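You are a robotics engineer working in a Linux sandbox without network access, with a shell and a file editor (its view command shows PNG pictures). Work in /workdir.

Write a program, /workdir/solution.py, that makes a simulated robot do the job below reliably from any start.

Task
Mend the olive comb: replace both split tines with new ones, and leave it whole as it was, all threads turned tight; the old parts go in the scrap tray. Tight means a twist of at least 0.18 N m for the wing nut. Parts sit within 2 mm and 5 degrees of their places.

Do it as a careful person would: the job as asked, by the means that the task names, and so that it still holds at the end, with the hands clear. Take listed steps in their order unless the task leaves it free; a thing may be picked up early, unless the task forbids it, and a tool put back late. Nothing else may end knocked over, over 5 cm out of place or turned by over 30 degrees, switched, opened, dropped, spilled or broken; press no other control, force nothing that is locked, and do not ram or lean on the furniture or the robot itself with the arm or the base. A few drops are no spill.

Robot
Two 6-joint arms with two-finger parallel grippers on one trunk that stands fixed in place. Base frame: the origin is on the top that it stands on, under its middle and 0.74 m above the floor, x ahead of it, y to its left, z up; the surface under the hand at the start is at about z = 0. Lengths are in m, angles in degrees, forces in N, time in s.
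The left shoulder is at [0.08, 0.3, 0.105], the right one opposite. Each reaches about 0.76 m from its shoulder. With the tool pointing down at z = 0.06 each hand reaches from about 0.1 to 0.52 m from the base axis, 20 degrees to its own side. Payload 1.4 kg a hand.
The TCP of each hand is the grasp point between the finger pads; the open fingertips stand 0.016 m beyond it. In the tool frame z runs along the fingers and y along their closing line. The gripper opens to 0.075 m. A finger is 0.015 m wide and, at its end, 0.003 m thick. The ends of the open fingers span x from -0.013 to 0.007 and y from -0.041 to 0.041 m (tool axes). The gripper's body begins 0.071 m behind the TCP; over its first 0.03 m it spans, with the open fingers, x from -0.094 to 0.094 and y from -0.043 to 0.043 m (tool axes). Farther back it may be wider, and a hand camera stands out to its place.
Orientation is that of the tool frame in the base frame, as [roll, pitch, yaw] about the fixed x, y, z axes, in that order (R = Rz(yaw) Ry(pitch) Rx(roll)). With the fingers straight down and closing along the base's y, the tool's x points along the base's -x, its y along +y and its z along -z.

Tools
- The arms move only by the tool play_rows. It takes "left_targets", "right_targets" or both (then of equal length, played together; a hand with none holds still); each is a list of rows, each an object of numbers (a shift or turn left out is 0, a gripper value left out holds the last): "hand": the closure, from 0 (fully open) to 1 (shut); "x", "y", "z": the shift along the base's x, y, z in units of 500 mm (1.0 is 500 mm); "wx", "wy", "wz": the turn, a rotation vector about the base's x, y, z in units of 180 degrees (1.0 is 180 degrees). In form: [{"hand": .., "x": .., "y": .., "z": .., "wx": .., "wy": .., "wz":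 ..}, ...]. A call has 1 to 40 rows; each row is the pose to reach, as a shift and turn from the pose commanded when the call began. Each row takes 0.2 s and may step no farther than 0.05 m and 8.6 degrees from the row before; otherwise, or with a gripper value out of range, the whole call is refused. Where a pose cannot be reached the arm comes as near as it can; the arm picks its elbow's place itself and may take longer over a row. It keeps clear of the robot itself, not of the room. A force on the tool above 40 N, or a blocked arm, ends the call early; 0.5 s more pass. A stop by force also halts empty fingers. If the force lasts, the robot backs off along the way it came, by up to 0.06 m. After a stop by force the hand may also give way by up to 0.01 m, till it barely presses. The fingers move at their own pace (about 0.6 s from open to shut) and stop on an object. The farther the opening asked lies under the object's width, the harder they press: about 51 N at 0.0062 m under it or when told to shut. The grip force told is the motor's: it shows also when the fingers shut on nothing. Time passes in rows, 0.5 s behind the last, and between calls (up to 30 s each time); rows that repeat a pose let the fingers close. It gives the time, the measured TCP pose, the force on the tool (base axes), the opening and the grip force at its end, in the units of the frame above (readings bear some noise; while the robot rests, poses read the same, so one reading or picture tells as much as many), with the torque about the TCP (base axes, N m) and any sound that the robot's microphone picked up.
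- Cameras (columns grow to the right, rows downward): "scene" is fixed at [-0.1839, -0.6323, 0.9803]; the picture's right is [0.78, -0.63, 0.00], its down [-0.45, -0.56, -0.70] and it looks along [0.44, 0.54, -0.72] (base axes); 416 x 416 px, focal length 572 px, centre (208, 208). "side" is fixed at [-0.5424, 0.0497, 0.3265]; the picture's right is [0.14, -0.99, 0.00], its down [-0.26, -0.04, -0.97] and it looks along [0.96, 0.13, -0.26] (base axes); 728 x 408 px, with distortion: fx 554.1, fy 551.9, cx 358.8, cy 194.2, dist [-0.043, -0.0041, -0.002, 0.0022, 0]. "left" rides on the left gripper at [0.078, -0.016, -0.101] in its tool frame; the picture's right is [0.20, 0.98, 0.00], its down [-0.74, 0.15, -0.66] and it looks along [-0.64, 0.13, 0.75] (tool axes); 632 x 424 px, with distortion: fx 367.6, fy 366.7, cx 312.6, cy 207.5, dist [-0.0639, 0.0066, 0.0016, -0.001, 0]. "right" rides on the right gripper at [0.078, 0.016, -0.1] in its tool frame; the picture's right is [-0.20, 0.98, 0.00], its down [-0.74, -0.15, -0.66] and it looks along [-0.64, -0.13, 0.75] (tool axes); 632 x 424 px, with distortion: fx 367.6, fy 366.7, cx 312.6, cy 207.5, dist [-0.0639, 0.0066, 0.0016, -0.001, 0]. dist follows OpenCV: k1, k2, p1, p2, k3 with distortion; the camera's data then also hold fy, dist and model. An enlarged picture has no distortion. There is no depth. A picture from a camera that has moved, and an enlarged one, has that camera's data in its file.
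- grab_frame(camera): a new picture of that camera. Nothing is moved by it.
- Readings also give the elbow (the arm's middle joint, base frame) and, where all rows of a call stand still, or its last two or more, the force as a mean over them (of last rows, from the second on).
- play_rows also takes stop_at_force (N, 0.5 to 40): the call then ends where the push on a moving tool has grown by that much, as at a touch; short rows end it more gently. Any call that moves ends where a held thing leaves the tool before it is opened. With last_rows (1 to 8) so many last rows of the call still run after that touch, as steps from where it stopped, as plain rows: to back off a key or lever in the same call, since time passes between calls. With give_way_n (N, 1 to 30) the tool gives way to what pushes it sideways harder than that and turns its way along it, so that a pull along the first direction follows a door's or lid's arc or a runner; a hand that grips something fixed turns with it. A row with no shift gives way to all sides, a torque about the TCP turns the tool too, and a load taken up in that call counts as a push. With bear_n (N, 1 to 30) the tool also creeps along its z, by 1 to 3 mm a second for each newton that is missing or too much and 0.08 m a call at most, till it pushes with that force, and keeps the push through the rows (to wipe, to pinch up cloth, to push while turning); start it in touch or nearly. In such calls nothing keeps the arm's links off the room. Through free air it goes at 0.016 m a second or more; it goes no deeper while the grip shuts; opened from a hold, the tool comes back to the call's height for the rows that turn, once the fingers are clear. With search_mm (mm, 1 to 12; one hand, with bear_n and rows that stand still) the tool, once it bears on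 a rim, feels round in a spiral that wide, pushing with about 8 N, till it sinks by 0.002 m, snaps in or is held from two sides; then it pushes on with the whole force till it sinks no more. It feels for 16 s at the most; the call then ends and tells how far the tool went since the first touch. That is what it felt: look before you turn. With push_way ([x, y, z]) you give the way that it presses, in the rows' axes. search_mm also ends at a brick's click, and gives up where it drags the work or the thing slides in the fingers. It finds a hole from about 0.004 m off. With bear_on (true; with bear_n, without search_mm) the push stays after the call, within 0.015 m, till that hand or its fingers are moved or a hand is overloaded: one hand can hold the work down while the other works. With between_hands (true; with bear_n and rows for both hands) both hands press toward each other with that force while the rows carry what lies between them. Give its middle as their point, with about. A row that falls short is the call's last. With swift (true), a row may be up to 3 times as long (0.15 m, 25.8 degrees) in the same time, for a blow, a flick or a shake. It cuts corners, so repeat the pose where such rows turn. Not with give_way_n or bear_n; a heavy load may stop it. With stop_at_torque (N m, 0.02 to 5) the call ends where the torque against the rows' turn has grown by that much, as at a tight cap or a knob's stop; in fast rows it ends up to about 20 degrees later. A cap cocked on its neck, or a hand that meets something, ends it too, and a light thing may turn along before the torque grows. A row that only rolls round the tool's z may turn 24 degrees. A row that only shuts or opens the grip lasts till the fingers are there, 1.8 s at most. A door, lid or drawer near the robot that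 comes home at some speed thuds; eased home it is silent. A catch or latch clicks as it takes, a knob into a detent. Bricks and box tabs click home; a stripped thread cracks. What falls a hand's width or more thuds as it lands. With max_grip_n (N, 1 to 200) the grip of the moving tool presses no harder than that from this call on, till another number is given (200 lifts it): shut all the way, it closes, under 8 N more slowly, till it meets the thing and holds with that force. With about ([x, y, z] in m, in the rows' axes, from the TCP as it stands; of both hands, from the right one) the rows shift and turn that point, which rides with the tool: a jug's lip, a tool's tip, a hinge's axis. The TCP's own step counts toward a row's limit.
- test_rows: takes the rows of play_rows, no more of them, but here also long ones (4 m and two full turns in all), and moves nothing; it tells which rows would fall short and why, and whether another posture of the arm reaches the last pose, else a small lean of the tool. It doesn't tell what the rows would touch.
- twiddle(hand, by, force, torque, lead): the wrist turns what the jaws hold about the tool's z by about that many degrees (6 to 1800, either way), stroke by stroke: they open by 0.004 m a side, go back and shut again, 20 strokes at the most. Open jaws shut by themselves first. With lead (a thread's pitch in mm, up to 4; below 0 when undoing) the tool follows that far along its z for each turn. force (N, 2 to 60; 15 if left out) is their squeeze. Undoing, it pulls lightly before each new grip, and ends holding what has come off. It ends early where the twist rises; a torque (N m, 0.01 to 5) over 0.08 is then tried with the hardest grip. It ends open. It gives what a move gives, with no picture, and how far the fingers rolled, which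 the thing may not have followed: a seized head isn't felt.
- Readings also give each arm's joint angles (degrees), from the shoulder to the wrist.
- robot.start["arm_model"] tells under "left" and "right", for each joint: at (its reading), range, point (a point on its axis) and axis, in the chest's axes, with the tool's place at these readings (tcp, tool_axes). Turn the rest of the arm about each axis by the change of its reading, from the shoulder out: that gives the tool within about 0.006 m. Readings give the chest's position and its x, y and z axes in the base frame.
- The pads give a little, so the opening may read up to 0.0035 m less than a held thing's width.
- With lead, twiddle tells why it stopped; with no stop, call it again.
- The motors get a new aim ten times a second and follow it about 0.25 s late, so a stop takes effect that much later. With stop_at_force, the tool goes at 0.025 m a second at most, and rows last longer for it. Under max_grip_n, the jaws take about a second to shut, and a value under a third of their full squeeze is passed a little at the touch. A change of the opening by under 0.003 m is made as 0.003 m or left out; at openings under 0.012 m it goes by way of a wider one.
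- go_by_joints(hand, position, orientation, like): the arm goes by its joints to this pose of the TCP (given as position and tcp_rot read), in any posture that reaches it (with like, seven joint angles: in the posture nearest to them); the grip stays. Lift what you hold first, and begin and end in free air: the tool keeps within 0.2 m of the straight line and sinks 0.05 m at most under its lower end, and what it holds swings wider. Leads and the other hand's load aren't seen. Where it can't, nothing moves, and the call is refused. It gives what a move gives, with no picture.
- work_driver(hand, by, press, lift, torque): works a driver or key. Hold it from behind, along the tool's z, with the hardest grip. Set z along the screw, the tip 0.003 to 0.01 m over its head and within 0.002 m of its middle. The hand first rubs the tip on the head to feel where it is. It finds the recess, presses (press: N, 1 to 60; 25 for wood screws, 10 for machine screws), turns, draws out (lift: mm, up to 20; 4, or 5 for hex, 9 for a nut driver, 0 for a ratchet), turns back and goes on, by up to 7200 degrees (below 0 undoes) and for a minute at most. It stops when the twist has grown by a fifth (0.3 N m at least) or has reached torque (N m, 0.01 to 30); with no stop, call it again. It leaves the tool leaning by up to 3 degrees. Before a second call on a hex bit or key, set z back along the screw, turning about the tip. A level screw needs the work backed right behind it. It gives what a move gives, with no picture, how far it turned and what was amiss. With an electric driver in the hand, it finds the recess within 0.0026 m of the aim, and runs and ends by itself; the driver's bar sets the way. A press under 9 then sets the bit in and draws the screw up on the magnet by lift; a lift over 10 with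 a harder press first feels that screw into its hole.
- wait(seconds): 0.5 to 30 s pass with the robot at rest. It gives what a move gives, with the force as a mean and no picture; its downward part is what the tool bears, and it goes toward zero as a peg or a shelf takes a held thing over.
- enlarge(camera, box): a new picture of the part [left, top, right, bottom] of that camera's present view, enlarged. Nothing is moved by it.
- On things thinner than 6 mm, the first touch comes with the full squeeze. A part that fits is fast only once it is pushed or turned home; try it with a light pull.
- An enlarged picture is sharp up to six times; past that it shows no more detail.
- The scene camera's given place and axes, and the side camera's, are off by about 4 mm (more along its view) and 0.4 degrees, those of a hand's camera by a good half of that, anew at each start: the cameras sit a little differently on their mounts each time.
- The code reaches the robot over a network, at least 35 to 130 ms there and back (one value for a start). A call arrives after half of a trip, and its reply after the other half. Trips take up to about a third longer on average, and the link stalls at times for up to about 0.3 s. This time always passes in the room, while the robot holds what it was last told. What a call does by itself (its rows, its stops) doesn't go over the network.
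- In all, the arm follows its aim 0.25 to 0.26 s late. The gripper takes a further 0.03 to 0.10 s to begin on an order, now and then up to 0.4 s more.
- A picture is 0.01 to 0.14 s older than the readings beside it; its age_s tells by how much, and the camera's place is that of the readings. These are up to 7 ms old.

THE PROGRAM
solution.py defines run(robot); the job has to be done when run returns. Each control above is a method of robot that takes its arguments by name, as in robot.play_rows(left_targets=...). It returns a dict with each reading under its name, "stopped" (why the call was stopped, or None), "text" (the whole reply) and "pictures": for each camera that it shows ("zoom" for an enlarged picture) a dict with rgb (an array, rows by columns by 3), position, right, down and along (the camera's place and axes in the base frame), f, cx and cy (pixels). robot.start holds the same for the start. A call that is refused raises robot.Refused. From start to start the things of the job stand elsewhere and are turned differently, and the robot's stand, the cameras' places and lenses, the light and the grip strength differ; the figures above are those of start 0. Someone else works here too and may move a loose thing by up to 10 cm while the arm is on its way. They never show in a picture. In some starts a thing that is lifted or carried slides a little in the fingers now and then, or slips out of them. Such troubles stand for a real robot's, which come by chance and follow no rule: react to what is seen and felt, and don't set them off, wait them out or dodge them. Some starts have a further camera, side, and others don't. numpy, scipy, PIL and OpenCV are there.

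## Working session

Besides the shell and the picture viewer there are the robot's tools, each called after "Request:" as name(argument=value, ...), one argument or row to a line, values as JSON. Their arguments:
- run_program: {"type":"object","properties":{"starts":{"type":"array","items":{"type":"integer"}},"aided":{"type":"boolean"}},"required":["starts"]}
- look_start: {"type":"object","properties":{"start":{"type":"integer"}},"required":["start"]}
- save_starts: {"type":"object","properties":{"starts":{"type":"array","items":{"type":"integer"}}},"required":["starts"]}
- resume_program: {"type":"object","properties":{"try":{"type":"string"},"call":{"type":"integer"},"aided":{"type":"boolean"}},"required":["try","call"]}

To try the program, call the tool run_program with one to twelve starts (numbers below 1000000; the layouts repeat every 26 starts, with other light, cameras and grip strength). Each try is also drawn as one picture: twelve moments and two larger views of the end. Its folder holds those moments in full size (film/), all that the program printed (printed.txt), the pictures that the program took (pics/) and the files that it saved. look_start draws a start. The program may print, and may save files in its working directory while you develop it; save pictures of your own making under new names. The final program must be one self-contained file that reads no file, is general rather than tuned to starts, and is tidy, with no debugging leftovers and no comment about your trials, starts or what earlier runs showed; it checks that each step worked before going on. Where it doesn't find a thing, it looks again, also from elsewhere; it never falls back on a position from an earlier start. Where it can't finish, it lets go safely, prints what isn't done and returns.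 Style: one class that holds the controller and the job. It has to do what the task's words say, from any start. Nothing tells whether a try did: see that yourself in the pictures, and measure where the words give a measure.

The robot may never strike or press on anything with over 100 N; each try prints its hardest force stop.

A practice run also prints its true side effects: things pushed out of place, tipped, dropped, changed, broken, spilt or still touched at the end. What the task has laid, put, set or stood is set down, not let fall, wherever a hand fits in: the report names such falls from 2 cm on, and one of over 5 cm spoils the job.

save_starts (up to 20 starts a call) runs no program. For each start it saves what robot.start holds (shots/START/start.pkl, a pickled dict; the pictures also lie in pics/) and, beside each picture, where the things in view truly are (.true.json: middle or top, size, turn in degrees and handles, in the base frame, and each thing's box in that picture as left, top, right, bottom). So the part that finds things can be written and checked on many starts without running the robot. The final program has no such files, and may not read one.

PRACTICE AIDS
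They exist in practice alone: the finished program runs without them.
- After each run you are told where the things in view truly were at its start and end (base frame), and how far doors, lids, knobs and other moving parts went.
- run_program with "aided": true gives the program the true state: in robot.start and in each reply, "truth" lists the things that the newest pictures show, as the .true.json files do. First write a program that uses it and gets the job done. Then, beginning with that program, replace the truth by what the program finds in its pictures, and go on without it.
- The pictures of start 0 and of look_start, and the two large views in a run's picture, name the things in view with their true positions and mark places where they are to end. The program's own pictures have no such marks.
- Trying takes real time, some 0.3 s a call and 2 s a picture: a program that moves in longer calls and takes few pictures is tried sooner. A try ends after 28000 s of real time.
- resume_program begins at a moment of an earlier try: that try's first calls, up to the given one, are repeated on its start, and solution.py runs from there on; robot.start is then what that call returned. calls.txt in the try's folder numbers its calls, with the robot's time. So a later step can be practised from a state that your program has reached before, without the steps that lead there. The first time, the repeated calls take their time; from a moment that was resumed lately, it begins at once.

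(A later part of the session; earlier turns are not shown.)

Request:
run_program(
  starts=[708,712,714,716,717,718,719],
)

```text
start 708: the program ran to its end; ended at 896 s after 608 calls; force stops 0; side effects: none; picture: runs/064_start708/film.png
truly, at the start (base frame, m): olive comb middle [0.403, -0.051, 0.026], turned -21.0 degrees; tine middle [0.293, -0.009, 0.058], turned -21.0 degrees; tine middle [0.135, -0.025, 0.054], turned 0.0 degrees; tine middle [0.338, -0.026, 0.058], turned -21.0 degrees; tine middle [0.36, -0.035, 0.058], turned -21.0 degrees; tine middle [0.185, -0.025, 0.054], turned 0.0 degrees; tine middle [0.405, -0.052, 0.058], turned -21.0 degrees; keeper bar middle [0.349, -0.03, 0.036], turned -21.0 degrees; wing nut middle [0.251, 0.008, 0.053], turned -21.0 degrees; wing nut middle [0.447, -0.068, 0.053], turned -21.0 degrees; split tine middle [0.316, -0.017, 0.058], turned -21.0 degrees; split tine middle [0.383, -0.043, 0.058], turned -21.0 degrees; scrap tray top [0.717, -0.124, 0.004], turned 1.0 degrees; leaflet middle [0.584, 0.258, 0.133], turned 2.0 degrees; scrap tray middle [0.717, -0.124, 0.014], turned 1.0 degrees
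truly, at the end (base frame, m): olive comb middle [0.399, -0.06, 0.026], turned -20.0 degrees; tine middle [0.288, -0.019, 0.058], turned -19.0 degrees; tine middle [0.311, -0.028, 0.058], turned -5.0 degrees; tine middle [0.333, -0.036, 0.058], turned -20.0 degrees; tine middle [0.356, -0.044, 0.058], turned -18.0 degrees; tine middle [0.378, -0.052, 0.058], turned -19.0 degrees; tine middle [0.401, -0.06, 0.058], turned -19.0 degrees; keeper bar middle [0.345, -0.04, 0.036], turned -20.0 degrees; wing nut middle [0.246, -0.004, 0.053], turned -102.0 degrees; wing nut middle [0.443, -0.076, 0.053], turned 6.0 degrees; split tine middle [0.72, -0.094, 0.02], turned -70.0 degrees; split tine middle [0.696, -0.126, 0.01], turned -22.0 degrees; scrap tray top [0.717, -0.124, 0.004], turned 1.0 degrees; leaflet middle [0.584, 0.258, 0.133], turned 2.0 degrees
Trouble: the right hand cannot get into place
The comb is mended.

start 712: the program ran to its end; ended at 1045 s after 728 calls; force stops 0; side effects: none; picture: runs/064_start712/film.png
truly, at the start (base frame, m): olive comb middle [0.387, 0.225, 0.026], turned -160.0 degrees; tine middle [0.498, 0.267, 0.058], turned -160.0 degrees; tine middle [0.594, 0.417, 0.054], turned -135.0 degrees; tine middle [0.453, 0.25, 0.058], turned -160.0 degrees; tine middle [0.43, 0.241, 0.058], turned -160.0 degrees; tine middle [0.559, 0.382, 0.054], turned -135.0 degrees; tine middle [0.385, 0.225, 0.058], turned -160.0 degrees; keeper bar middle [0.442, 0.246, 0.036], turned -160.0 degrees; wing nut middle [0.54, 0.282, 0.053], turned -160.0 degrees; wing nut middle [0.343, 0.209, 0.053], turned -160.0 degrees; split tine middle [0.475, 0.258, 0.058], turned -160.0 degrees; split tine middle [0.408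, 0.233, 0.058], turned -160.0 degrees; scrap tray top [0.178, -0.053, 0.004], turned -98.0 degrees; scrap tray middle [0.178, -0.053, 0.014], turned -98.0 degrees; leaflet middle [0.526, -0.047, 0.133], turned -138.0 degrees
truly, at the end (base frame, m): olive comb middle [0.394, 0.221, 0.026], turned -158.0 degrees; tine middle [0.503, 0.266, 0.058], turned -155.0 degrees; tine middle [0.414, 0.23, 0.058], turned 169.0 degrees; tine middle [0.458, 0.248, 0.058], turned -156.0 degrees; tine middle [0.437, 0.239, 0.058], turned -159.0 degrees; tine middle [0.481, 0.257, 0.058], turned 157.0 degrees; tine middle [0.392, 0.22, 0.058], turned -156.0 degrees; keeper bar middle [0.448, 0.243, 0.036], turned -158.0 degrees; wing nut middle [0.545, 0.283, 0.053], turned -12.0 degrees; wing nut middle [0.35, 0.204, 0.053], turned -139.0 degrees; split tine middle [0.182, -0.07, 0.01], turned 92.0 degrees; split tine middle [0.185, -0.041, 0.01], turned 100.0 degrees; scrap tray top [0.178, -0.052, 0.004], turned -98.0 degrees; scrap tray middle [0.178, -0.052, 0.014], turned -98.0 degrees; leaflet middle [0.526, -0.047, 0.133], turned -138.0 degrees
Trouble: cannot get over the first nut
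The comb is mended.

start 714: the program ran to its end; ended at 837 s after 580 calls; force stops 0; side effects: none; picture: runs/064_start714/film.png
truly, at the start (base frame, m): olive comb middle [0.386, 0.262, 0.026], turned -162.0 degrees; tine middle [0.499, 0.297, 0.058], turned -162.0 degrees; tine middle [0.594, 0.417, 0.054], turned -135.0 degrees; tine middle [0.453, 0.283, 0.058], turned -162.0 degrees; tine middle [0.43, 0.276, 0.058], turned -162.0 degrees; tine middle [0.559, 0.382, 0.054], turned -135.0 degrees; tine middle [0.384, 0.261, 0.058], turned -162.0 degrees; keeper bar middle [0.442, 0.279, 0.036], turned -162.0 degrees; wing nut middle [0.542, 0.311, 0.053], turned -162.0 degrees; wing nut middle [0.342, 0.247, 0.053], turned -162.0 degrees; split tine middle [0.476, 0.29, 0.058], turned -162.0 degrees; split tine middle [0.407, 0.268, 0.058], turned -162.0 degrees; scrap tray top [0.27, -0.064, 0.004], turned -104.0 degrees; scrap tray middle [0.27, -0.064, 0.014], turned -104.0 degrees; leaflet middle [0.639, 0.031, 0.133], turned -132.0 degrees
truly, at the end (base frame, m): olive comb middle [0.387, 0.265, 0.026], turned -162.0 degrees; tine middle [0.499, 0.302, 0.058], turned -163.0 degrees; tine middle [0.476, 0.294, 0.058], turned 153.0 degrees; tine middle [0.453, 0.287, 0.058], turned -164.0 degrees; tine middle [0.43, 0.279, 0.058], turned -162.0 degrees; tine middle [0.408, 0.272, 0.058], turned 141.0 degrees; tine middle [0.385, 0.264, 0.058], turned -153.0 degrees; keeper bar middle [0.442, 0.283, 0.036], turned -161.0 degrees; wing nut middle [0.541, 0.316, 0.053], turned -86.0 degrees; wing nut middle [0.342, 0.25, 0.053], turned 169.0 degrees; split tine middle [0.315, -0.089, 0.01], turned -48.0 degrees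; split tine middle [0.258, -0.044, 0.01], turned 110.0 degrees; scrap tray top [0.27, -0.064, 0.004], turned -104.0 degrees; scrap tray middle [0.27, -0.064, 0.014], turned -104.0 degrees
The comb is mended.

start 716: the program ran to its end; ended at 961 s after 646 calls; force stops 0; side effects: none; picture: runs/064_start716/film.png
truly, at the start (base frame, m): olive comb middle [0.448, 0.104, 0.026], turned -9.0 degrees; tine middle [0.332, 0.122, 0.058], turned -9.0 degrees; tine middle [0.235, -0.025, 0.054], turned 0.0 degrees; tine middle [0.379, 0.115, 0.058], turned -9.0 degrees; tine middle [0.403, 0.111, 0.058], turned -9.0 degrees; tine middle [0.285, -0.025, 0.054], turned 0.0 degrees; tine middle [0.45, 0.104, 0.058], turned -9.0 degrees; keeper bar middle [0.391, 0.113, 0.036], turned -9.0 degrees; wing nut middle [0.287, 0.129, 0.053], turned -9.0 degrees; wing nut middle [0.495, 0.097, 0.053], turned -9.0 degrees; split tine middle [0.355, 0.119, 0.058], turned -9.0 degrees; split tine middle [0.426, 0.108, 0.058], turned -9.0 degrees; scrap tray top [0.746, -0.133, 0.004], turned 30.0 degrees; leaflet middle [0.569, 0.288, 0.133], turned -5.0 degrees; scrap tray middle [0.746, -0.133, 0.014], turned 30.0 degrees
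truly, at the end (base frame, m): olive comb middle [0.447, 0.116, 0.026], turned -7.0 degrees; tine middle [0.33, 0.131, 0.058], turned -4.0 degrees; tine middle [0.425, 0.119, 0.058], turned 22.0 degrees; tine middle [0.378, 0.124, 0.058], turned 4.0 degrees; tine middle [0.401, 0.122, 0.058], turned -9.0 degrees; tine middle [0.354, 0.128, 0.058], turned -22.0 degrees; tine middle [0.449, 0.116, 0.058], turned -15.0 degrees; keeper bar middle [0.39, 0.123, 0.036], turned -7.0 degrees; wing nut middle [0.285, 0.136, 0.053], turned -100.0 degrees; wing nut middle [0.493, 0.11, 0.052], turned -55.0 degrees; split tine middle [0.702, -0.101, 0.01], turned 157.0 degrees; split tine middle [0.712, -0.128, 0.01], turned 151.0 degrees; scrap tray top [0.746, -0.133, 0.004], turned 30.0 degrees; leaflet middle [0.569, 0.288, 0.133], turned -5.0 degrees
The comb is mended.

start 717: the program ran to its end; ended at 1370 s after 953 calls; force stops 0; side effects: none; picture: runs/064_start717/film.png
truly, at the start (base frame, m): olive comb middle [0.32, -0.154, 0.026], turned -19.0 degrees; tine middle [0.208, -0.116, 0.058], turned -19.0 degrees; tine middle [0.235, -0.025, 0.054], turned 0.0 degrees; tine middle [0.254, -0.131, 0.058], turned -19.0 degrees; tine middle [0.276, -0.139, 0.058], turned -19.0 degrees; tine middle [0.285, -0.025, 0.054], turned 0.0 degrees; tine middle [0.322, -0.155, 0.058], turned -19.0 degrees; keeper bar middle [0.265, -0.135, 0.036], turned -19.0 degrees; wing nut middle [0.166, -0.101, 0.053], turned -19.0 degrees; wing nut middle [0.364, -0.169, 0.053], turned -19.0 degrees; split tine middle [0.231, -0.124, 0.058], turned -19.0 degrees; split tine middle [0.299, -0.147, 0.058], turned -19.0 degrees; scrap tray top [0.562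, 0.035, 0.004], turned 105.0 degrees; leaflet middle [0.641, 0.298, 0.133], turned 3.0 degrees; scrap tray middle [0.562, 0.035, 0.014], turned 105.0 degrees
truly, at the end (base frame, m): olive comb middle [0.34, -0.135, 0.026], turned -25.0 degrees; tine middle [0.233, -0.085, 0.058], turned -25.0 degrees; tine middle [0.32, -0.125, 0.058], turned 6.0 degrees; tine middle [0.277, -0.105, 0.058], turned -23.0 degrees; tine middle [0.298, -0.115, 0.058], turned -22.0 degrees; tine middle [0.255, -0.095, 0.058], turned -24.0 degrees; tine middle [0.342, -0.135, 0.058], turned -22.0 degrees; keeper bar middle [0.287, -0.11, 0.036], turned -25.0 degrees; wing nut middle [0.192, -0.067, 0.053], turned 39.0 degrees; wing nut middle [0.383, -0.154, 0.052], turned -27.0 degrees; split tine middle [0.555, 0.036, 0.01], turned -46.0 degrees; split tine middle [0.54, 0.051, 0.01], turned -38.0 degrees; scrap tray top [0.562, 0.035, 0.004], turned 105.0 degrees; leaflet middle [0.641, 0.298, 0.133], turned 3.0 degrees; scrap tray middle [0.562, 0.035, 0.014], turned 105.0 degrees
Trouble: no room to turn the first nut
Trouble: no room to turn the first nut
Trouble: no room to turn the first nut
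Trouble: no room to turn the first nut
Trouble: no room to turn the first nut
Trouble: no room to turn the first nut
The comb is mended.

start 718: the program ran to its end; ended at 823 s after 567 calls; force stops 0; side effects: none; picture: runs/064_start718/film.png
truly, at the start (base frame, m): olive comb middle [0.345, -0.107, 0.026], turned -12.0 degrees; tine middle [0.23, -0.084, 0.058], turned -12.0 degrees; tine middle [0.078, 0.099, 0.054], turned -45.0 degrees; tine middle [0.277, -0.093, 0.058], turned -12.0 degrees; tine middle [0.3, -0.098, 0.058], turned -12.0 degrees; tine middle [0.113, 0.064, 0.054], turned -45.0 degrees; tine middle [0.347, -0.108, 0.058], turned -12.0 degrees; keeper bar middle [0.289, -0.096, 0.036], turned -12.0 degrees; wing nut middle [0.186, -0.075, 0.053], turned -12.0 degrees; wing nut middle [0.391, -0.117, 0.053], turned -12.0 degrees; split tine middle [0.253, -0.089, 0.058], turned -12.0 degrees; split tine middle [0.324, -0.103, 0.058], turned -12.0 degrees; scrap tray top [0.478, -0.424, 0.004], turned -42.0 degrees; scrap tray middle [0.478, -0.424, 0.014], turned -42.0 degrees; leaflet middle [0.554, 0.066, 0.133], turned -45.0 degrees
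truly, at the end (base frame, m): olive comb middle [0.337, -0.117, 0.026], turned -15.0 degrees; tine middle [0.223, -0.087, 0.058], turned -22.0 degrees; tine middle [0.246, -0.093, 0.058], turned -74.0 degrees; tine middle [0.269, -0.099, 0.058], turned -23.0 degrees; tine middle [0.293, -0.105, 0.058], turned -28.0 degrees; tine middle [0.316, -0.111, 0.058], turned -59.0 degrees; tine middle [0.339, -0.117, 0.058], turned -24.0 degrees; keeper bar middle [0.281, -0.102, 0.036], turned -15.0 degrees; wing nut middle [0.179, -0.076, 0.053], turned 175.0 degrees; wing nut middle [0.383, -0.129, 0.052], turned -6.0 degrees; split tine middle [0.504, -0.441, 0.01], turned -29.0 degrees; split tine middle [0.486, -0.432, 0.01], turned 125.0 degrees; scrap tray top [0.478, -0.424, 0.004], turned -42.0 degrees; leaflet middle [0.554, 0.066, 0.133], turned -45.0 degrees
The comb is mended.

start 719: the program ran to its end; ended at 866 s after 632 calls; force stops 0; side effects: none; picture: runs/064_start719/film.png
truly, at the start (base frame, m): olive comb middle [0.306, 0.222, 0.026], turned -172.0 degrees; tine middle [0.423, 0.238, 0.058], turned -172.0 degrees; tine middle [0.559, 0.382, 0.054], turned -135.0 degrees; tine middle [0.375, 0.232, 0.058], turned -172.0 degrees; tine middle [0.351, 0.228, 0.058], turned -172.0 degrees; tine middle [0.523, 0.346, 0.054], turned -135.0 degrees; tine middle [0.304, 0.221, 0.058], turned -172.0 degrees; keeper bar middle [0.363, 0.23, 0.036], turned -172.0 degrees; wing nut middle [0.467, 0.245, 0.053], turned -172.0 degrees; wing nut middle [0.259, 0.215, 0.053], turned -172.0 degrees; split tine middle [0.399, 0.235, 0.058], turned -172.0 degrees; split tine middle [0.328, 0.225, 0.058], turned -172.0 degrees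; scrap tray top [0.204, -0.19, 0.004], turned -152.0 degrees; scrap tray middle [0.204, -0.19, 0.014], turned -152.0 degrees; leaflet middle [0.595, 0.072, 0.133], turned -139.0 degrees
truly, at the end (base frame, m): olive comb middle [0.314, 0.216, 0.026], turned -169.0 degrees; tine middle [0.43, 0.237, 0.058], turned -175.0 degrees; tine middle [0.336, 0.22, 0.058], turned 116.0 degrees; tine middle [0.383, 0.229, 0.058], turned -165.0 degrees; tine middle [0.359, 0.224, 0.058], turned -169.0 degrees; tine middle [0.407, 0.233, 0.058], turned 145.0 degrees; tine middle [0.312, 0.215, 0.058], turned -169.0 degrees; keeper bar middle [0.372, 0.226, 0.036], turned -169.0 degrees; wing nut middle [0.474, 0.246, 0.053], turned 15.0 degrees; wing nut middle [0.268, 0.207, 0.053], turned -170.0 degrees; split tine middle [0.238, -0.228, 0.01], turned 153.0 degrees; split tine middle [0.188, -0.168, 0.01], turned 113.0 degrees; scrap tray top [0.204, -0.19, 0.004], turned -152.0 degrees; scrap tray middle [0.204, -0.19, 0.014], turned -152.0 degrees; leaflet middle [0.595, 0.072, 0.133], turned -139.0 degrees
The comb is mended.
```

Request:
run_program(
  starts=[721,722,723,724,725,726,727],
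)

```text
start 721: the program ran to its end; ended at 890 s after 631 calls; force stops 0; side effects: none; picture: runs/065_start721/film.png
truly, at the start (base frame, m): olive comb middle [0.24, -0.016, 0.026], turned -55.0 degrees; tine middle [0.172, 0.08, 0.058], turned -55.0 degrees; tine middle [0.275, 0.265, 0.054], turned -90.0 degrees; tine middle [0.199, 0.041, 0.058], turned -55.0 degrees; tine middle [0.213, 0.021, 0.058], turned -55.0 degrees; tine middle [0.275, 0.215, 0.054], turned -90.0 degrees; tine middle [0.241, -0.018, 0.058], turned -55.0 degrees; keeper bar middle [0.206, 0.031, 0.036], turned -55.0 degrees; wing nut middle [0.146, 0.117, 0.053], turned -55.0 degrees; wing nut middle [0.267, -0.055, 0.053], turned -55.0 degrees; split tine middle [0.186, 0.061, 0.058], turned -55.0 degrees; split tine middle [0.227, 0.002, 0.058], turned -55.0 degrees; scrap tray top [0.289, -0.36, 0.004], turned -74.0 degrees; scrap tray middle [0.289, -0.36, 0.014], turned -74.0 degrees; leaflet middle [0.527, 0.023, 0.133], turned -79.0 degrees
truly, at the end (base frame, m): olive comb middle [0.229, -0.025, 0.026], turned -57.0 degrees; tine middle [0.164, 0.074, 0.058], turned -59.0 degrees; tine middle [0.217, -0.007, 0.058], turned 122.0 degrees; tine middle [0.19, 0.034, 0.058], turned -57.0 degrees; tine middle [0.204, 0.013, 0.058], turned -56.0 degrees; tine middle [0.177, 0.054, 0.058], turned 139.0 degrees; tine middle [0.23, -0.027, 0.058], turned -51.0 degrees; keeper bar middle [0.197, 0.024, 0.036], turned -57.0 degrees; wing nut middle [0.139, 0.111, 0.053], turned 12.0 degrees; wing nut middle [0.254, -0.065, 0.053], turned -58.0 degrees; split tine middle [0.315, -0.381, 0.01], turned 145.0 degrees; split tine middle [0.286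, -0.357, 0.01], turned 135.0 degrees; scrap tray top [0.289, -0.36, 0.004], turned -74.0 degrees; scrap tray middle [0.289, -0.36, 0.014], turned -74.0 degrees
The comb is mended.

start 722: the program ran to its end; ended at 882 s after 633 calls; force stops 0; side effects: none; picture: runs/065_start722/film.png
truly, at the start (base frame, m): olive comb middle [0.296, -0.004, 0.026], turned -89.0 degrees; tine middle [0.294, 0.114, 0.058], turned -89.0 degrees; tine middle [0.275, 0.265, 0.054], turned -90.0 degrees; tine middle [0.295, 0.066, 0.058], turned -89.0 degrees; tine middle [0.295, 0.042, 0.058], turned -89.0 degrees; tine middle [0.275, 0.215, 0.054], turned -90.0 degrees; tine middle [0.296, -0.006, 0.058], turned -89.0 degrees; keeper bar middle [0.295, 0.054, 0.036], turned -89.0 degrees; wing nut middle [0.293, 0.159, 0.053], turned -89.0 degrees; wing nut middle [0.297, -0.051, 0.053], turned -89.0 degrees; split tine middle [0.294, 0.09, 0.058], turned -89.0 degrees; split tine middle [0.296, 0.018, 0.058], turned -89.0 degrees; scrap tray top [0.225, -0.416, 0.004], turned -115.0 degrees; scrap tray middle [0.225, -0.416, 0.014], turned -115.0 degrees; leaflet middle [0.542, -0.064, 0.133], turned -95.0 degrees
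truly, at the end (base frame, m): olive comb middle [0.283, 0.009, 0.026], turned -92.0 degrees; tine middle [0.286, 0.127, 0.058], turned -102.0 degrees; tine middle [0.283, 0.032, 0.058], turned -107.0 degrees; tine middle [0.284, 0.079, 0.058], turned -76.0 degrees; tine middle [0.284, 0.055, 0.058], turned -68.0 degrees; tine middle [0.286, 0.103, 0.058], turned -77.0 degrees; tine middle [0.282, 0.007, 0.058], turned -47.0 degrees; keeper bar middle [0.285, 0.068, 0.036], turned -92.0 degrees; wing nut middle [0.287, 0.172, 0.053], turned 138.0 degrees; wing nut middle [0.281, -0.038, 0.053], turned -27.0 degrees; split tine middle [0.201, -0.408, 0.01], turned 139.0 degrees; split tine middle [0.236, -0.42, 0.01], turned -84.0 degrees; scrap tray top [0.225, -0.416, 0.004], turned -115.0 degrees; scrap tray middle [0.225, -0.416, 0.014], turned -115.0 degrees; leaflet middle [0.542, -0.064, 0.133], turned -95.0 degrees
The comb is mended.

start 723: the program ran to its end; ended at 863 s after 573 calls; force stops 0; side effects: none; picture: runs/065_start723/film.png
truly, at the start (base frame, m): olive comb middle [0.256, 0.29, 0.026], turned -81.0 degrees; tine middle [0.225, 0.615, 0.054], turned -90.0 degrees; tine middle [0.225, 0.565, 0.054], turned -90.0 degrees; keeper bar middle [0.247, 0.347, 0.036], turned -81.0 degrees; wing nut middle [0.229, 0.451, 0.053], turned -81.0 degrees; scrap tray top [0.232, -0.018, 0.004], turned -120.0 degrees; scrap tray middle [0.232, -0.018, 0.014], turned -120.0 degrees; leaflet middle [0.51, 0.438, 0.133], turned -98.0 degrees
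truly, at the end (base frame, m): olive comb middle [0.276, 0.271, 0.026], turned -88.0 degrees; tine middle [0.273, 0.389, 0.058], turned -90.0 degrees; tine middle [0.273, 0.365, 0.058], turned -145.0 degrees; tine middle [0.274, 0.341, 0.058], turned -84.0 degrees; tine middle [0.275, 0.317, 0.058], turned -82.0 degrees; tine middle [0.276, 0.294, 0.058], turned -163.0 degrees; tine middle [0.277, 0.269, 0.058], turned -72.0 degrees; keeper bar middle [0.275, 0.329, 0.036], turned -88.0 degrees; wing nut middle [0.271, 0.434, 0.053], turned -3.0 degrees; wing nut middle [0.278, 0.224, 0.053], turned -3.0 degrees; split tine middle [0.227, 0.035, 0.01], turned -106.0 degrees; split tine middle [0.233, -0.033, 0.01], turned 99.0 degrees; scrap tray top [0.232, -0.018, 0.004], turned -120.0 degrees; scrap tray middle [0.232, -0.018, 0.014], turned -120.0 degrees
Trouble: the left arm comes too near the robot's body
The comb is mended.

start 724: the program ran to its end; ended at 905 s after 629 calls; force stops 0; side effects: none; picture: runs/065_start724/film.png
truly, at the start (base frame, m): olive comb middle [0.265, 0.159, 0.026], turned -178.0 degrees; tine middle [0.383, 0.162, 0.058], turned -178.0 degrees; tine middle [0.594, 0.417, 0.054], turned -135.0 degrees; tine middle [0.335, 0.161, 0.058], turned -178.0 degrees; tine middle [0.311, 0.16, 0.058], turned -178.0 degrees; tine middle [0.559, 0.382, 0.054], turned -135.0 degrees; tine middle [0.263, 0.159, 0.058], turned -178.0 degrees; keeper bar middle [0.323, 0.161, 0.036], turned -178.0 degrees; wing nut middle [0.428, 0.163, 0.053], turned -178.0 degrees; wing nut middle [0.218, 0.158, 0.053], turned -178.0 degrees; split tine middle [0.359, 0.161, 0.058], turned -178.0 degrees; split tine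 middle [0.287, 0.16, 0.058], turned -178.0 degrees; scrap tray top [0.178, -0.125, 0.004], turned -136.0 degrees; scrap tray middle [0.178, -0.125, 0.014], turned -136.0 degrees; leaflet middle [0.593, 0.039, 0.133], turned -142.0 degrees
truly, at the end (base frame, m): olive comb middle [0.286, 0.144, 0.026], turned -179.0 degrees; tine middle [0.404, 0.145, 0.058], turned 173.0 degrees; tine middle [0.308, 0.144, 0.058], turned 165.0 degrees; tine middle [0.356, 0.145, 0.058], turned 171.0 degrees; tine middle [0.332, 0.144, 0.058], turned -179.0 degrees; tine middle [0.38, 0.145, 0.058], turned 116.0 degrees; tine middle [0.284, 0.144, 0.058], turned 179.0 degrees; keeper bar middle [0.344, 0.144, 0.036], turned -179.0 degrees; wing nut middle [0.449, 0.146, 0.053], turned -11.0 degrees; wing nut middle [0.239, 0.143, 0.052], turned 96.0 degrees; split tine middle [0.137, -0.083, 0.01], turned -67.0 degrees; split tine middle [0.174, -0.119, 0.01], turned -105.0 degrees; scrap tray top [0.178, -0.125, 0.004], turned -136.0 degrees; scrap tray middle [0.178, -0.125, 0.014], turned -136.0 degrees
Trouble: the left arm fell short: stopped in row 7 (left hand): the held thing left the tool; the commanded pose is now the measured one
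The comb is mended.

start 725: the program ran to its end; ended at 1078 s after 796 calls; force stops 0; side effects: none; picture: runs/065_start725/film.png
truly, at the start (base frame, m): olive comb middle [0.267, 0.014, 0.026], turned -38.0 degrees; tine middle [0.174, 0.086, 0.058], turned -38.0 degrees; tine middle [0.275, 0.265, 0.054], turned -90.0 degrees; tine middle [0.212, 0.057, 0.058], turned -38.0 degrees; tine middle [0.231, 0.042, 0.058], turned -38.0 degrees; tine middle [0.275, 0.215, 0.054], turned -90.0 degrees; tine middle [0.269, 0.013, 0.058], turned -38.0 degrees; keeper bar middle [0.221, 0.049, 0.036], turned -38.0 degrees; wing nut middle [0.138, 0.114, 0.053], turned -38.0 degrees; wing nut middle [0.304, -0.015, 0.053], turned -38.0 degrees; split tine middle [0.193, 0.071, 0.058], turned -38.0 degrees; split tine middle [0.25, 0.027, 0.058], turned -38.0 degrees; scrap tray top [0.296, -0.385, 0.004], turned -82.0 degrees; scrap tray middle [0.296, -0.385, 0.014], turned -82.0 degrees; leaflet middle [0.558, -0.052, 0.133], turned -93.0 degrees
truly, at the end (base frame, m): olive comb middle [0.262, 0.017, 0.026], turned -38.0 degrees; tine middle [0.17, 0.091, 0.058], turned -41.0 degrees; tine middle [0.189, 0.075, 0.058], turned 140.0 degrees; tine middle [0.208, 0.061, 0.058], turned -53.0 degrees; tine middle [0.226, 0.046, 0.058], turned -41.0 degrees; tine middle [0.245, 0.031, 0.058], turned -103.0 degrees; tine middle [0.264, 0.016, 0.058], turned -50.0 degrees; keeper bar middle [0.217, 0.053, 0.036], turned -38.0 degrees; wing nut middle [0.134, 0.118, 0.053], turned 44.0 degrees; wing nut middle [0.299, -0.012, 0.053], turned -45.0 degrees; split tine middle [0.316, -0.393, 0.01], turned -31.0 degrees; split tine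 middle [0.293, -0.382, 0.01], turned 134.0 degrees; scrap tray top [0.296, -0.385, 0.004], turned -82.0 degrees; scrap tray middle [0.296, -0.385, 0.014], turned -82.0 degrees
Trouble: no room to turn the first nut
The comb is mended.

start 726: the program ran to its end; ended at 766 s after 534 calls; force stops 0; side effects: none; picture: runs/065_start726/film.png
truly, at the start (base frame, m): olive comb middle [0.272, 0.194, 0.026], turned -101.0 degrees; tine middle [0.295, 0.31, 0.058], turned -101.0 degrees; tine middle [0.594, 0.417, 0.054], turned -135.0 degrees; tine middle [0.286, 0.263, 0.058], turned -101.0 degrees; tine middle [0.281, 0.239, 0.058], turned -101.0 degrees; tine middle [0.559, 0.382, 0.054], turned -135.0 degrees; tine middle [0.272, 0.192, 0.058], turned -101.0 degrees; keeper bar middle [0.284, 0.251, 0.036], turned -101.0 degrees; wing nut middle [0.304, 0.354, 0.053], turned -101.0 degrees; wing nut middle [0.263, 0.148, 0.053], turned -101.0 degrees; split tine middle [0.291, 0.286, 0.058], turned -101.0 degrees; split tine middle [0.277, 0.216, 0.058], turned -101.0 degrees; scrap tray top [0.203, -0.137, 0.004], turned -136.0 degrees; scrap tray middle [0.203, -0.137, 0.014], turned -136.0 degrees; leaflet middle [0.587, 0.087, 0.133], turned -122.0 degrees
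truly, at the end (base frame, m): olive comb middle [0.273, 0.192, 0.026], turned -101.0 degrees; tine middle [0.296, 0.307, 0.058], turned -102.0 degrees; tine middle [0.291, 0.284, 0.058], turned -162.0 degrees; tine middle [0.287, 0.26, 0.058], turned -101.0 degrees; tine middle [0.282, 0.237, 0.058], turned -101.0 degrees; tine middle [0.277, 0.213, 0.058], turned -162.0 degrees; tine middle [0.272, 0.19, 0.058], turned -102.0 degrees; keeper bar middle [0.284, 0.248, 0.036], turned -102.0 degrees; wing nut middle [0.305, 0.351, 0.053], turned -139.0 degrees; wing nut middle [0.264, 0.146, 0.053], turned 79.0 degrees; split tine middle [0.187, -0.114, 0.017], turned -45.0 degrees; split tine middle [0.189, -0.095, 0.01], turned 109.0 degrees; scrap tray top [0.203, -0.137, 0.004], turned -136.0 degrees; scrap tray middle [0.203, -0.137, 0.014], turned -136.0 degrees
The comb is mended.

start 727: the program ran to its end; ended at 866 s after 625 calls; force stops 0; side effects: none; picture: runs/065_start727/film.png
truly, at the start (base frame, m): olive comb middle [0.333, 0.246, 0.026], turned -169.0 degrees; tine middle [0.449, 0.268, 0.058], turned -169.0 degrees; tine middle [0.594, 0.417, 0.054], turned -135.0 degrees; tine middle [0.402, 0.259, 0.058], turned -169.0 degrees; tine middle [0.378, 0.254, 0.058], turned -169.0 degrees; tine middle [0.559, 0.382, 0.054], turned -135.0 degrees; tine middle [0.331, 0.245, 0.058], turned -169.0 degrees; keeper bar middle [0.39, 0.257, 0.036], turned -169.0 degrees; wing nut middle [0.493, 0.276, 0.053], turned -169.0 degrees; wing nut middle [0.287, 0.237, 0.053], turned -169.0 degrees; split tine middle [0.425, 0.263, 0.058], turned -169.0 degrees; split tine middle [0.355, 0.25, 0.058], turned -169.0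 degrees; scrap tray top [0.168, -0.094, 0.004], turned -149.0 degrees; scrap tray middle [0.168, -0.094, 0.014], turned -149.0 degrees; leaflet middle [0.541, -0.021, 0.133], turned -138.0 degrees
truly, at the end (base frame, m): olive comb middle [0.333, 0.249, 0.026], turned -170.0 degrees; tine middle [0.449, 0.269, 0.058], turned -172.0 degrees; tine middle [0.425, 0.265, 0.058], turned 122.0 degrees; tine middle [0.402, 0.261, 0.058], turned 176.0 degrees; tine middle [0.378, 0.257, 0.058], turned 176.0 degrees; tine middle [0.354, 0.252, 0.058], turned 117.0 degrees; tine middle [0.33, 0.248, 0.058], turned -175.0 degrees; keeper bar middle [0.39, 0.258, 0.036], turned -171.0 degrees; wing nut middle [0.493, 0.277, 0.053], turned 26.0 degrees; wing nut middle [0.286, 0.24, 0.053], turned -154.0 degrees; split tine middle [0.16, -0.078, 0.01], turned 111.0 degrees; split tine middle [0.175, -0.108, 0.01], turned 135.0 degrees; scrap tray top [0.168, -0.094, 0.004], turned -149.0 degrees; scrap tray middle [0.168, -0.094, 0.014], turned -149.0 degrees; leaflet middle [0.541, -0.021, 0.133], turned -138.0 degrees
The comb is mended.
```

```bash
cd /workdir && cp -r src src_058; a=$(grep -n "def stroke_merits" solution.py | cut -d: -f1); b=$(grep -n "def tighten" solution.py | cut -d: -f1); sed -n "$((a-22)),$((b-1))p" solution.py; awk '{if (NR>1 && $2-t>9) print prev " -> " $0; t=$2; prev=$0}' runs/064_start717/calls.txt
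```

```text
        """Lower the bar over the tines, wiggling it while it stands on the studs; as plug_in."""
        trim = self.hover(hand, move(z=82) @ place, 1.5)
        trim = self.hover(hand, move(z=52) @ place, 1.2, trim)
        seat = self.pose("comb") @ place
        home, studs = self.tool_for(hand, seat)[2, 3], STUD_TOP - BAR_SEAT
        beats = np.arange(25) * np.pi / 12
        for _ in range(8):
            entered = self.sinks(hand, home + studs - 9, trim) < 4.5
            if entered and self.sinks(hand, home + 5, trim) < 6:
                self.sinks(hand, home - 3, trim)
                self.see_held(hand)
                ends = apply(inv(seat) @ self.pose("bar"), np.outer(STUD_PLACES, [1, 0, 0]))
                if ends[:, 2].max() < studs - 6:
                    return True
            waves = np.sin(np.outer([2, 3, 4], beats) + self.rng.uniform(0, 7, (3, 1)))
            shakes = planar(*waves * np.abs(np.sin(beats / 2)) ** 0.5 * [[3], [3], [2.2]])
            way = self.tool_for(hand, move(z=studs - 2) @ seat @ shakes)
            self.follow(hand, way, press=3)
        return False

    # ---- turning nuts

    def stroke_merits(self, hand, name, x, tilt):
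        """For each middle direction of a half turn, the least room that the hand has in it."""
        heights = np.array([[NUT_SEAT], [STUD_TOP], [NUT_SEAT + NUT_LIFT]])
        stud = flatten(self.pose("comb")) @ move(x)
        poses = move(*stud[:2, 3], heights) @ spin("z", DIRECTIONS) @ grip_pose(NUT_NIP, tilt)
        joints, skip = self.posture(hand, poses), [name, "bar", "comb"]
        pressing = joints[0] - self.arms[hand].offsets + HOLD_DOWN * strain(joints[0])
        turning = np.min([self.room(hand, joints).min(0) - 1.5, joint_room(pressing) + 4,
                          own_gaps(hand, pressing) - 4], 0).clip(max=8)
        ends, some = turning.copy(), turning > 0
        if some.sum() > len(DIRECTIONS) / 2:
            ends[some], lifted, shut = (
                self.clearance(hand, joints[level, some], opening, skip, False) - 1.5
                for level, opening in ((0, NUT_OPENING), (2, NUT_OPENING), (0, 16)))
            # A finger that caught on a tine would swing the comb round, so this room counts more.
            turning[some] = np.min([turning[some], lifted, shut, 3 * (shut - 2)], 0)
        return np.min([np.roll(turning, k) for k in range(-16, 17)]
                      + [np.roll(ends, k) for k in (-16, -14, 14, 16)], 0)

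    def plan_strokes(self, name, x, least=0):
        """The hand, the tilt and the middle direction for half turns of a nut on the stud at x."""
        best = None
        for hand in SIDES:
            for tilt in (0, 6, 12, 18, 24, 32):
                merits = self.stroke_merits(hand, name, x, tilt)
                index = (merits + 0.1 * (np.roll(merits, 1) + np.roll(merits, -1))).argmax()
                worth = (merits[index] - tilt / 12 + 2 * self.arms[hand].calibrated
                         + self.variety * self.rng.random())
                if merits[index] > least and (not best or worth > best.worth):
                    best = Record(hand=hand, tilt=tilt, middle=DIRECTIONS[index], worth=worth,
                                  least=merits[index], grip=grip_pose(NUT_NIP, tilt))
        return best

    def prepare_strokes(self, name, x):
        plan = self.arrange(lambda margin: self.plan_strokes(name, x, margin))
        if not plan:
            raise RuntimeError(f"no room to turn the {name}")
        return plan

    def stroke_start(self, name, plan, way, firm):
        """The tool's pose on a nut for a stroke this way (1 undoes), and the angle it can turn.

        For a firm stroke the fingers keep well off the bar and come already close to the wings.
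        """
        pose = move(z=3 * firm) @ self.pose(name)
        headings = yaw_of(np.array([pose, self.pose(plan.hand) @ inv(plan.grip)]))
        wings, fingers = wrap(way * (headings - plan.middle))
        # Where the wings can be taken at either end of the half turn, the hand keeps to its end.
        latest = 72 - 6 * firm + 5 * (fingers > 0)
        ahead = max(latest - (latest - wings) % 180 + 12 * firm, -96)
        start = pose @ spin("z", plan.middle + way * ahead - yaw_of(pose))
        return start @ plan.grip, way * (96 - ahead)

    def grip_nut(self, name, plan, way, firm):
        """Look at a nut on its stud and grip it; gives the tool's pose and the stroke's angle."""
        hand, lifts = plan.hand, move(z=np.array([NUT_LIFT, 45, 65]) - 3 * firm)
        for _ in range(5):
            target, _ = self.stroke_start(name, plan, way, firm)
            if not is_near(self.pose(hand), lifts[0] @ target, 45, 25):
                reached = self.reach(hand, lifts @ target) > 2
                self.travel(hand, lifts[max(reached.sum() - 1, 0)] @ target, NUT_OPENING)
            elif not is_near(self.pose(hand), lifts[0] @ target, 9, 16):
                self.travel(hand, lifts[0] @ target, NUT_OPENING)
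            if not self.nut_on_stud(self.see(hand, "comb") or self.lose("comb"), name):
                self.lose(name)
            target, angle = self.stroke_start(name, plan, way, firm)
            if is_near(self.pose(hand), lifts[0] @ target, 9, 16):
                break
        else:
            raise RuntimeError(f"cannot get over the {name}")
        over = move(z=20) @ target
        way_down = np.vstack([line(self.pose(hand), over, 20, 16)[-2:], line(over, target, 20)])
        self.follow(hand, way_down, NUT_OPENING)
        self.settle(hand, target, 1.6)
        self.close_on(hand, name)
        return target, angle

    def screw(self, name, angles):
        """The motions that take a nut along its thread by these angles."""
        axis = self.pose(name)
        return axis @ move(z=angles * PITCH / 360) @ spin("z", angles) @ inv(axis)

    def turn(self, hand, name, start, angle, back=None, press=4):
        """Turn a gripped nut, pressing so that the comb stays; gives the tool's end pose.

        With an angle for back, the hand then lets go, rises and turns by that for the next stroke.
        """
        motions = self.screw(name, np.r_[[0] * (press // 10), eased(abs(angle) / 15) * angle])
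        way = np.vstack([motions, motions[-1:]]) @ start
        presses, openings, end = [press] * len(motions) + [0], [0] * len(way), way[-1]
        if back is not None:
            away = self.way_back(name, end, back)
            way, presses = np.vstack([way, away]), presses + [0] * len(away)
            openings += [NUT_OPENING] * len(away)
        self.follow(hand, way, openings, presses)
        self.attach(name, "comb", motions[-1] @ self.pose(name))
        return end

    def way_back(self, name, end, angle):
        """Poses that open the hand on a nut, rise over its wings and turn there by the angle."""
        top = move(z=NUT_LIFT) @ end
        back = self.screw(name, angle * eased(abs(angle) / 23)) @ top
        return np.vstack([[end, end], line(end, top, NUT_LIFT), back])

    def comes_off(self, hand, name, pose):
        """Whether a gripped nut comes away at a light pull; if not, the hand is lowered again."""
        place = self.things[name].place
        self.attach(name, hand, self.pose(name))
        free = False
        try:
            self.slide(hand, move(z=11) @ pose, 6)
            comb = self.match(self.look_at(hand, "comb"), "comb", self.level("comb"),
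                              spread((4, 4, 5), (1.5, 1.5, 3)), True)
            free = comb.good and (inv(comb.pose) @ self.pose(name))[2, 3] > STUD_TOP + 3
        finally:
            self.things[name].seats["comb"] = place
            if not free:
                self.things[name].parent, self.things[name].place = "comb", place
        if not free:
            self.slide(hand, pose, 6)
        return free
```

View /workdir/runs/064_start717/film.png

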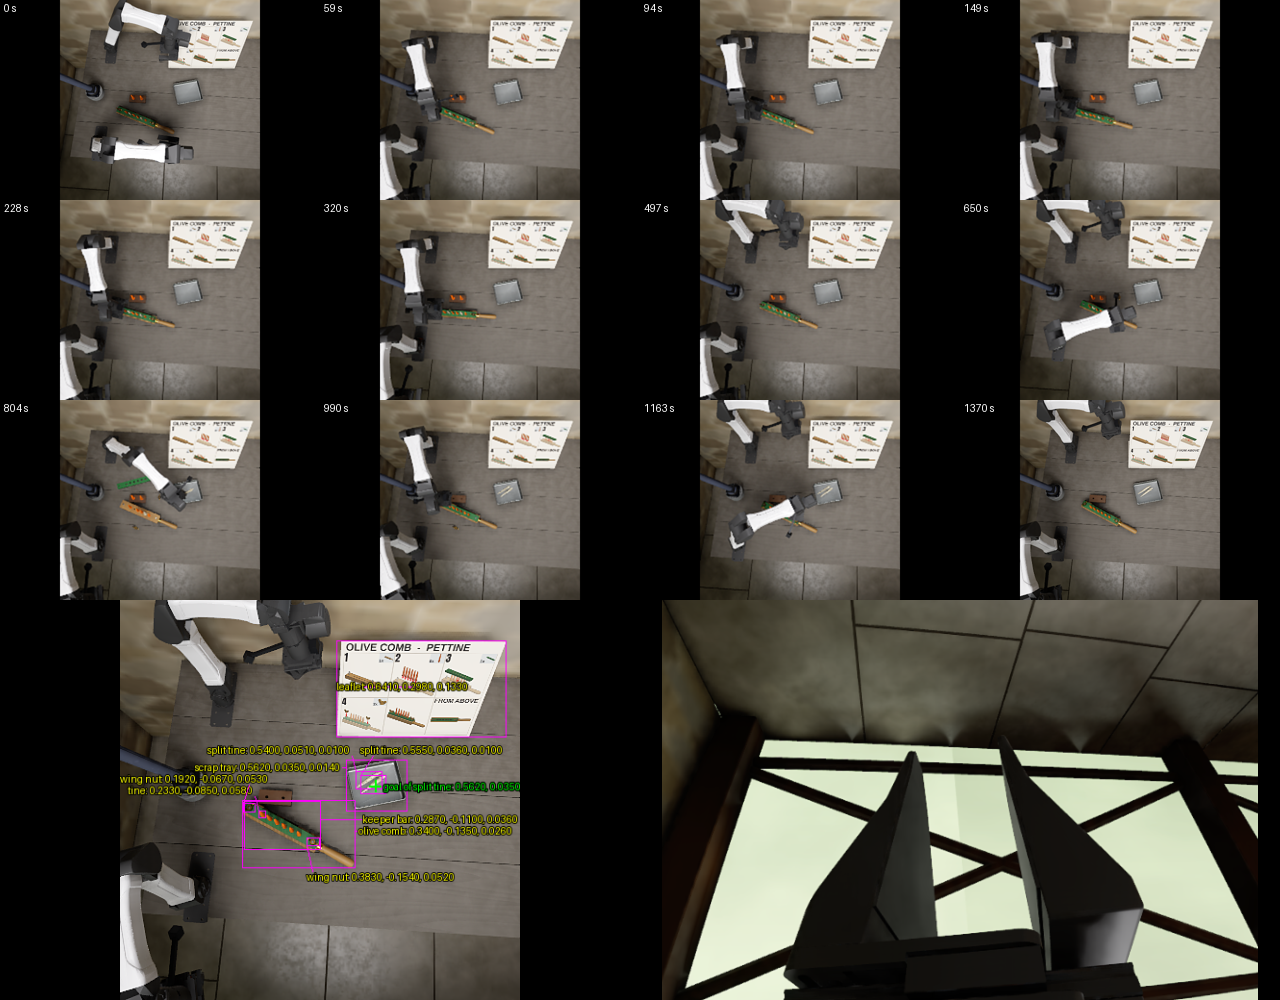

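View /workdir/runs/065_start724/film.png

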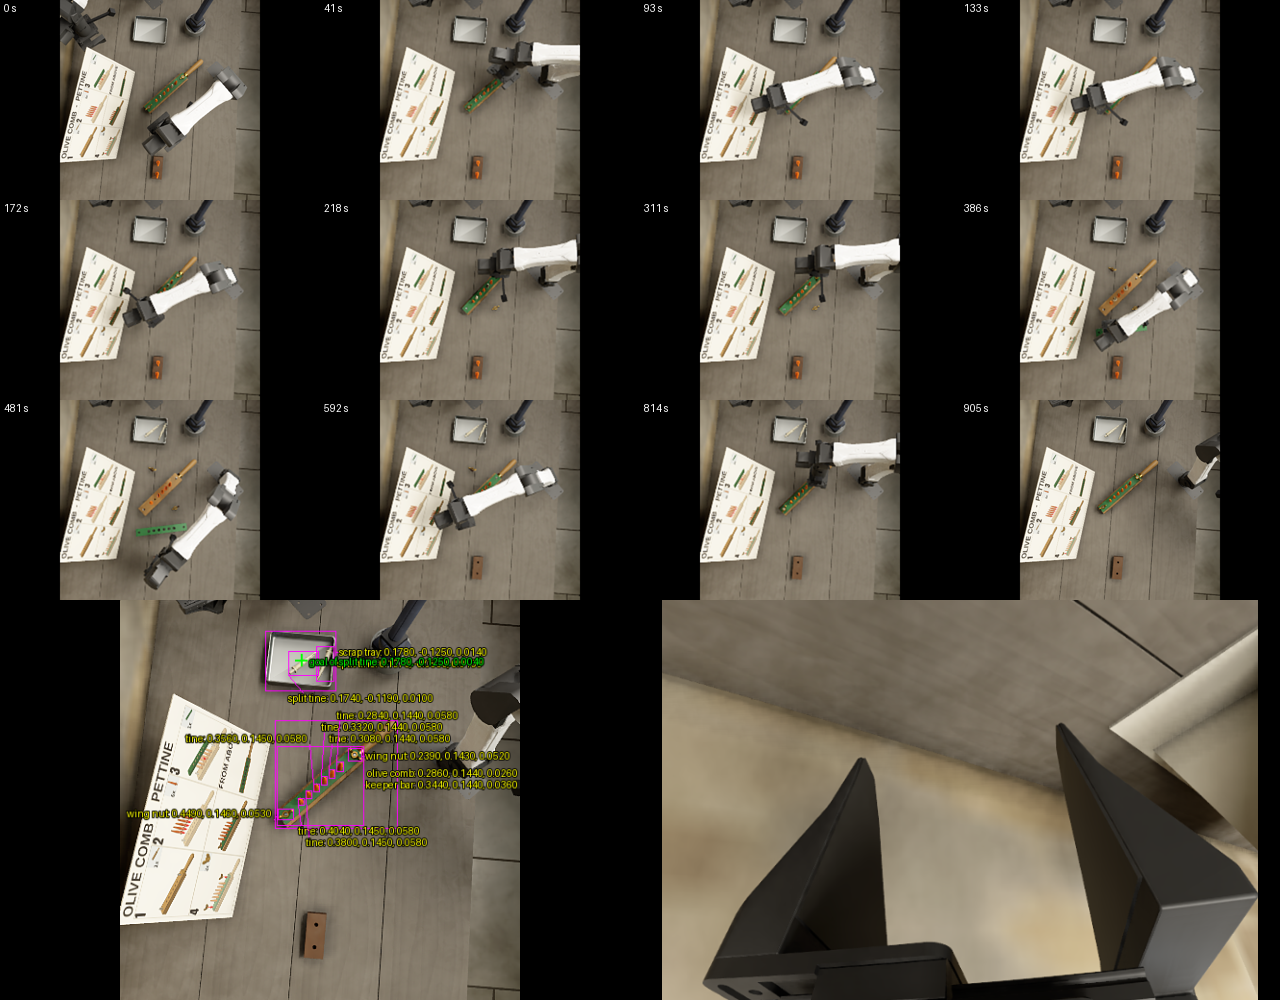

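```bash
cd /workdir && awk 'NR>=30 && NR<=420 {printf "%s", substr($4,1,1); if (NR%60==0) printf " |%d:%ds\n", $1, $2}' runs/064_start717/calls.txt; echo; grep -n "def level" -A6 solution.py; grep -n "def gaps" -B22 -A45 solution.py | cut -d- -f2- | head -90
```

```text
epepppepppeppppepppppepepppppep |60:85s
epppppepepppppepeppppppepepppppepppepppppepepppppepepppppepe |120:162s
pppppepepppppepepppppepppepppppepepppppepeppppppepepppppepep |180:238s
ppppepepppppeppppepppppepepppppepepppppepepppppepepppppepepp |240:323s
pppepppepppppepepppppepepppppepepppppepepppppepepppppepppepp |300:412s
pppepepppppepepppppepepppppepepppppeppeepeepeepeepepepppppep |360:489s
ppppepepppepppepppppppepppepppeppppeppppepppeppppeppeppppppe |420:602s

1049:    def level(self, name):
1050-        """A standing thing's pose without the lean and height that the arm's errors lend it."""
1051-        root = self.things[self.root(name)]
1052-        return flatten(root.place @ inv(root.rest)) @ root.rest @ inv(root.place) @ self.pose(name)
1053-
1054-    def attach(self, name, parent, pose):
1055-        self.things[name].parent, self.things[name].place = parent, inv(self.pose(parent)) @ pose
        for name in self.children(hand) if loaded else ():
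            last.append(moved(self.things[name].place, self.shape(name).spheres))
        groups = LINK_SPHERES + [np.vstack(last)]
        points = [apply(frame, group[:, :3])
                  for frame, group in zip(link_frames(self.arms[hand].base, joints), groups)]
        return np.concatenate(points, -2), np.concatenate([group[:, 3] for group in groups])

    def arm_spheres(self, hand):
        return np.column_stack(self.spheres(hand, self.joints(hand), self.opening(hand), False))

    # ---- planning

    def walls(self):
        """Directions and least distances of any walls behind and beside the leaflet."""
        angles = np.array([72, 90, 108, -15, 15, 165, 195])
        ways = spin("z", yaw_of(self.pose("leaflet")) + angles)[:, :3, 0].T
        margins = np.where(np.abs(angles - 90) < 45, 20, 150)
        limits = [(self.free_space[:, :3] @ ways + self.free_space[:, 3:]).max(0) + margins]
        for name in set(self.children(None)) & set(self.known()):
            limits.append((self.corners(name) @ ways).max(0) + (25 if name == "leaflet" else 110))
        return ways, np.max(limits, 0)

1112:    def gaps(self, points, radii, skip=()):
        """For each set of spheres, its least distance from the things, the pole and the walls."""
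        known, spheres = self.known(), numbered(points, radii)
        least = np.full(len(points), float(FAR))
        lower_gaps(least, spheres, FIXTURES)
        for root in set(self.children(None)) & set(known):
            origin, local = inv(self.pose(root)), moved(inv(self.pose(root)), spheres)
            local[:, 3] += self.leaflet_doubt if root == "leaflet" else 0
            if self.children(root):
                local = local[near_boxes(local, np.vstack([self.shape(root).boxes, LOAD_SPACE]))]
            for name in set(self.family(root)) - set(skip):
                place = origin @ self.pose(name)
                lower_gaps(least, moved(inv(place), local), self.shape(name).boxes)
        if "leaflet" in known:
            ways, limits = self.walls()
            large = radii > 8
            room = limits - points[:, large] @ ways - radii[large, None]
            least = np.minimum(least, room.min((1, 2), initial=FAR))
        return least

    def clearance(self, hand, joints, opening, skip=(), loaded=True):
        """For each posture, the arm's least distance from anything."""
        points, radii = self.spheres(hand, joints, opening, loaded)
        base, wrist = len(LINK_SPHERES[0]), sum(map(len, LINK_SPHERES[:4]))
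        least = self.gaps(points[:, base:], radii[base:], skip)
        # The fingertips may brush the table; the rest of the hand keeps off it.
        heights = (points[..., 2] - np.where(radii > 2, radii + 2, -4.5))[:, wrist:]
        if {"comb", "block"} - set(self.known()):
            heights -= 110  # tines may stand anywhere
        barred = [joint_distance(joints, posture) - 35 for posture in self.arms[hand].barred]
        least = np.min([least, heights.min(1), own_gaps(hand, joints), *barred], 0)
        for other in SIDES:
            if other != hand and self.arms[other].parked:
                boxes = np.insert(self.arm_spheres(other), [3, 3, 3], 0, 1)
                lower_gaps(least, numbered(points[:, radii > 2], radii[radii > 2] + 20),
                           boxes[boxes[:, 6] > 8])
        return least

    def choose(self, hand, poses, costs, lift, opening, shut=None, skip=(), need=1.5, margin=0):
        """Index and cost of the best tool pose that the hand can reach from lift above it."""
        heights = np.linspace(0, lift, int(lift / 30) + 2) if lift else np.zeros(1)
        joints = self.posture(hand, move(z=heights)[:, None] @ poses)
        room = self.room(hand, joints).min(0)
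        reached = (room > 1.5 + margin) & (lowest_point(hand, poses) > -4)
        costs = np.where(reached, costs + 20 / (np.abs(room) + 3), np.inf)
        costs += self.variety * self.rng.random(len(costs))
```

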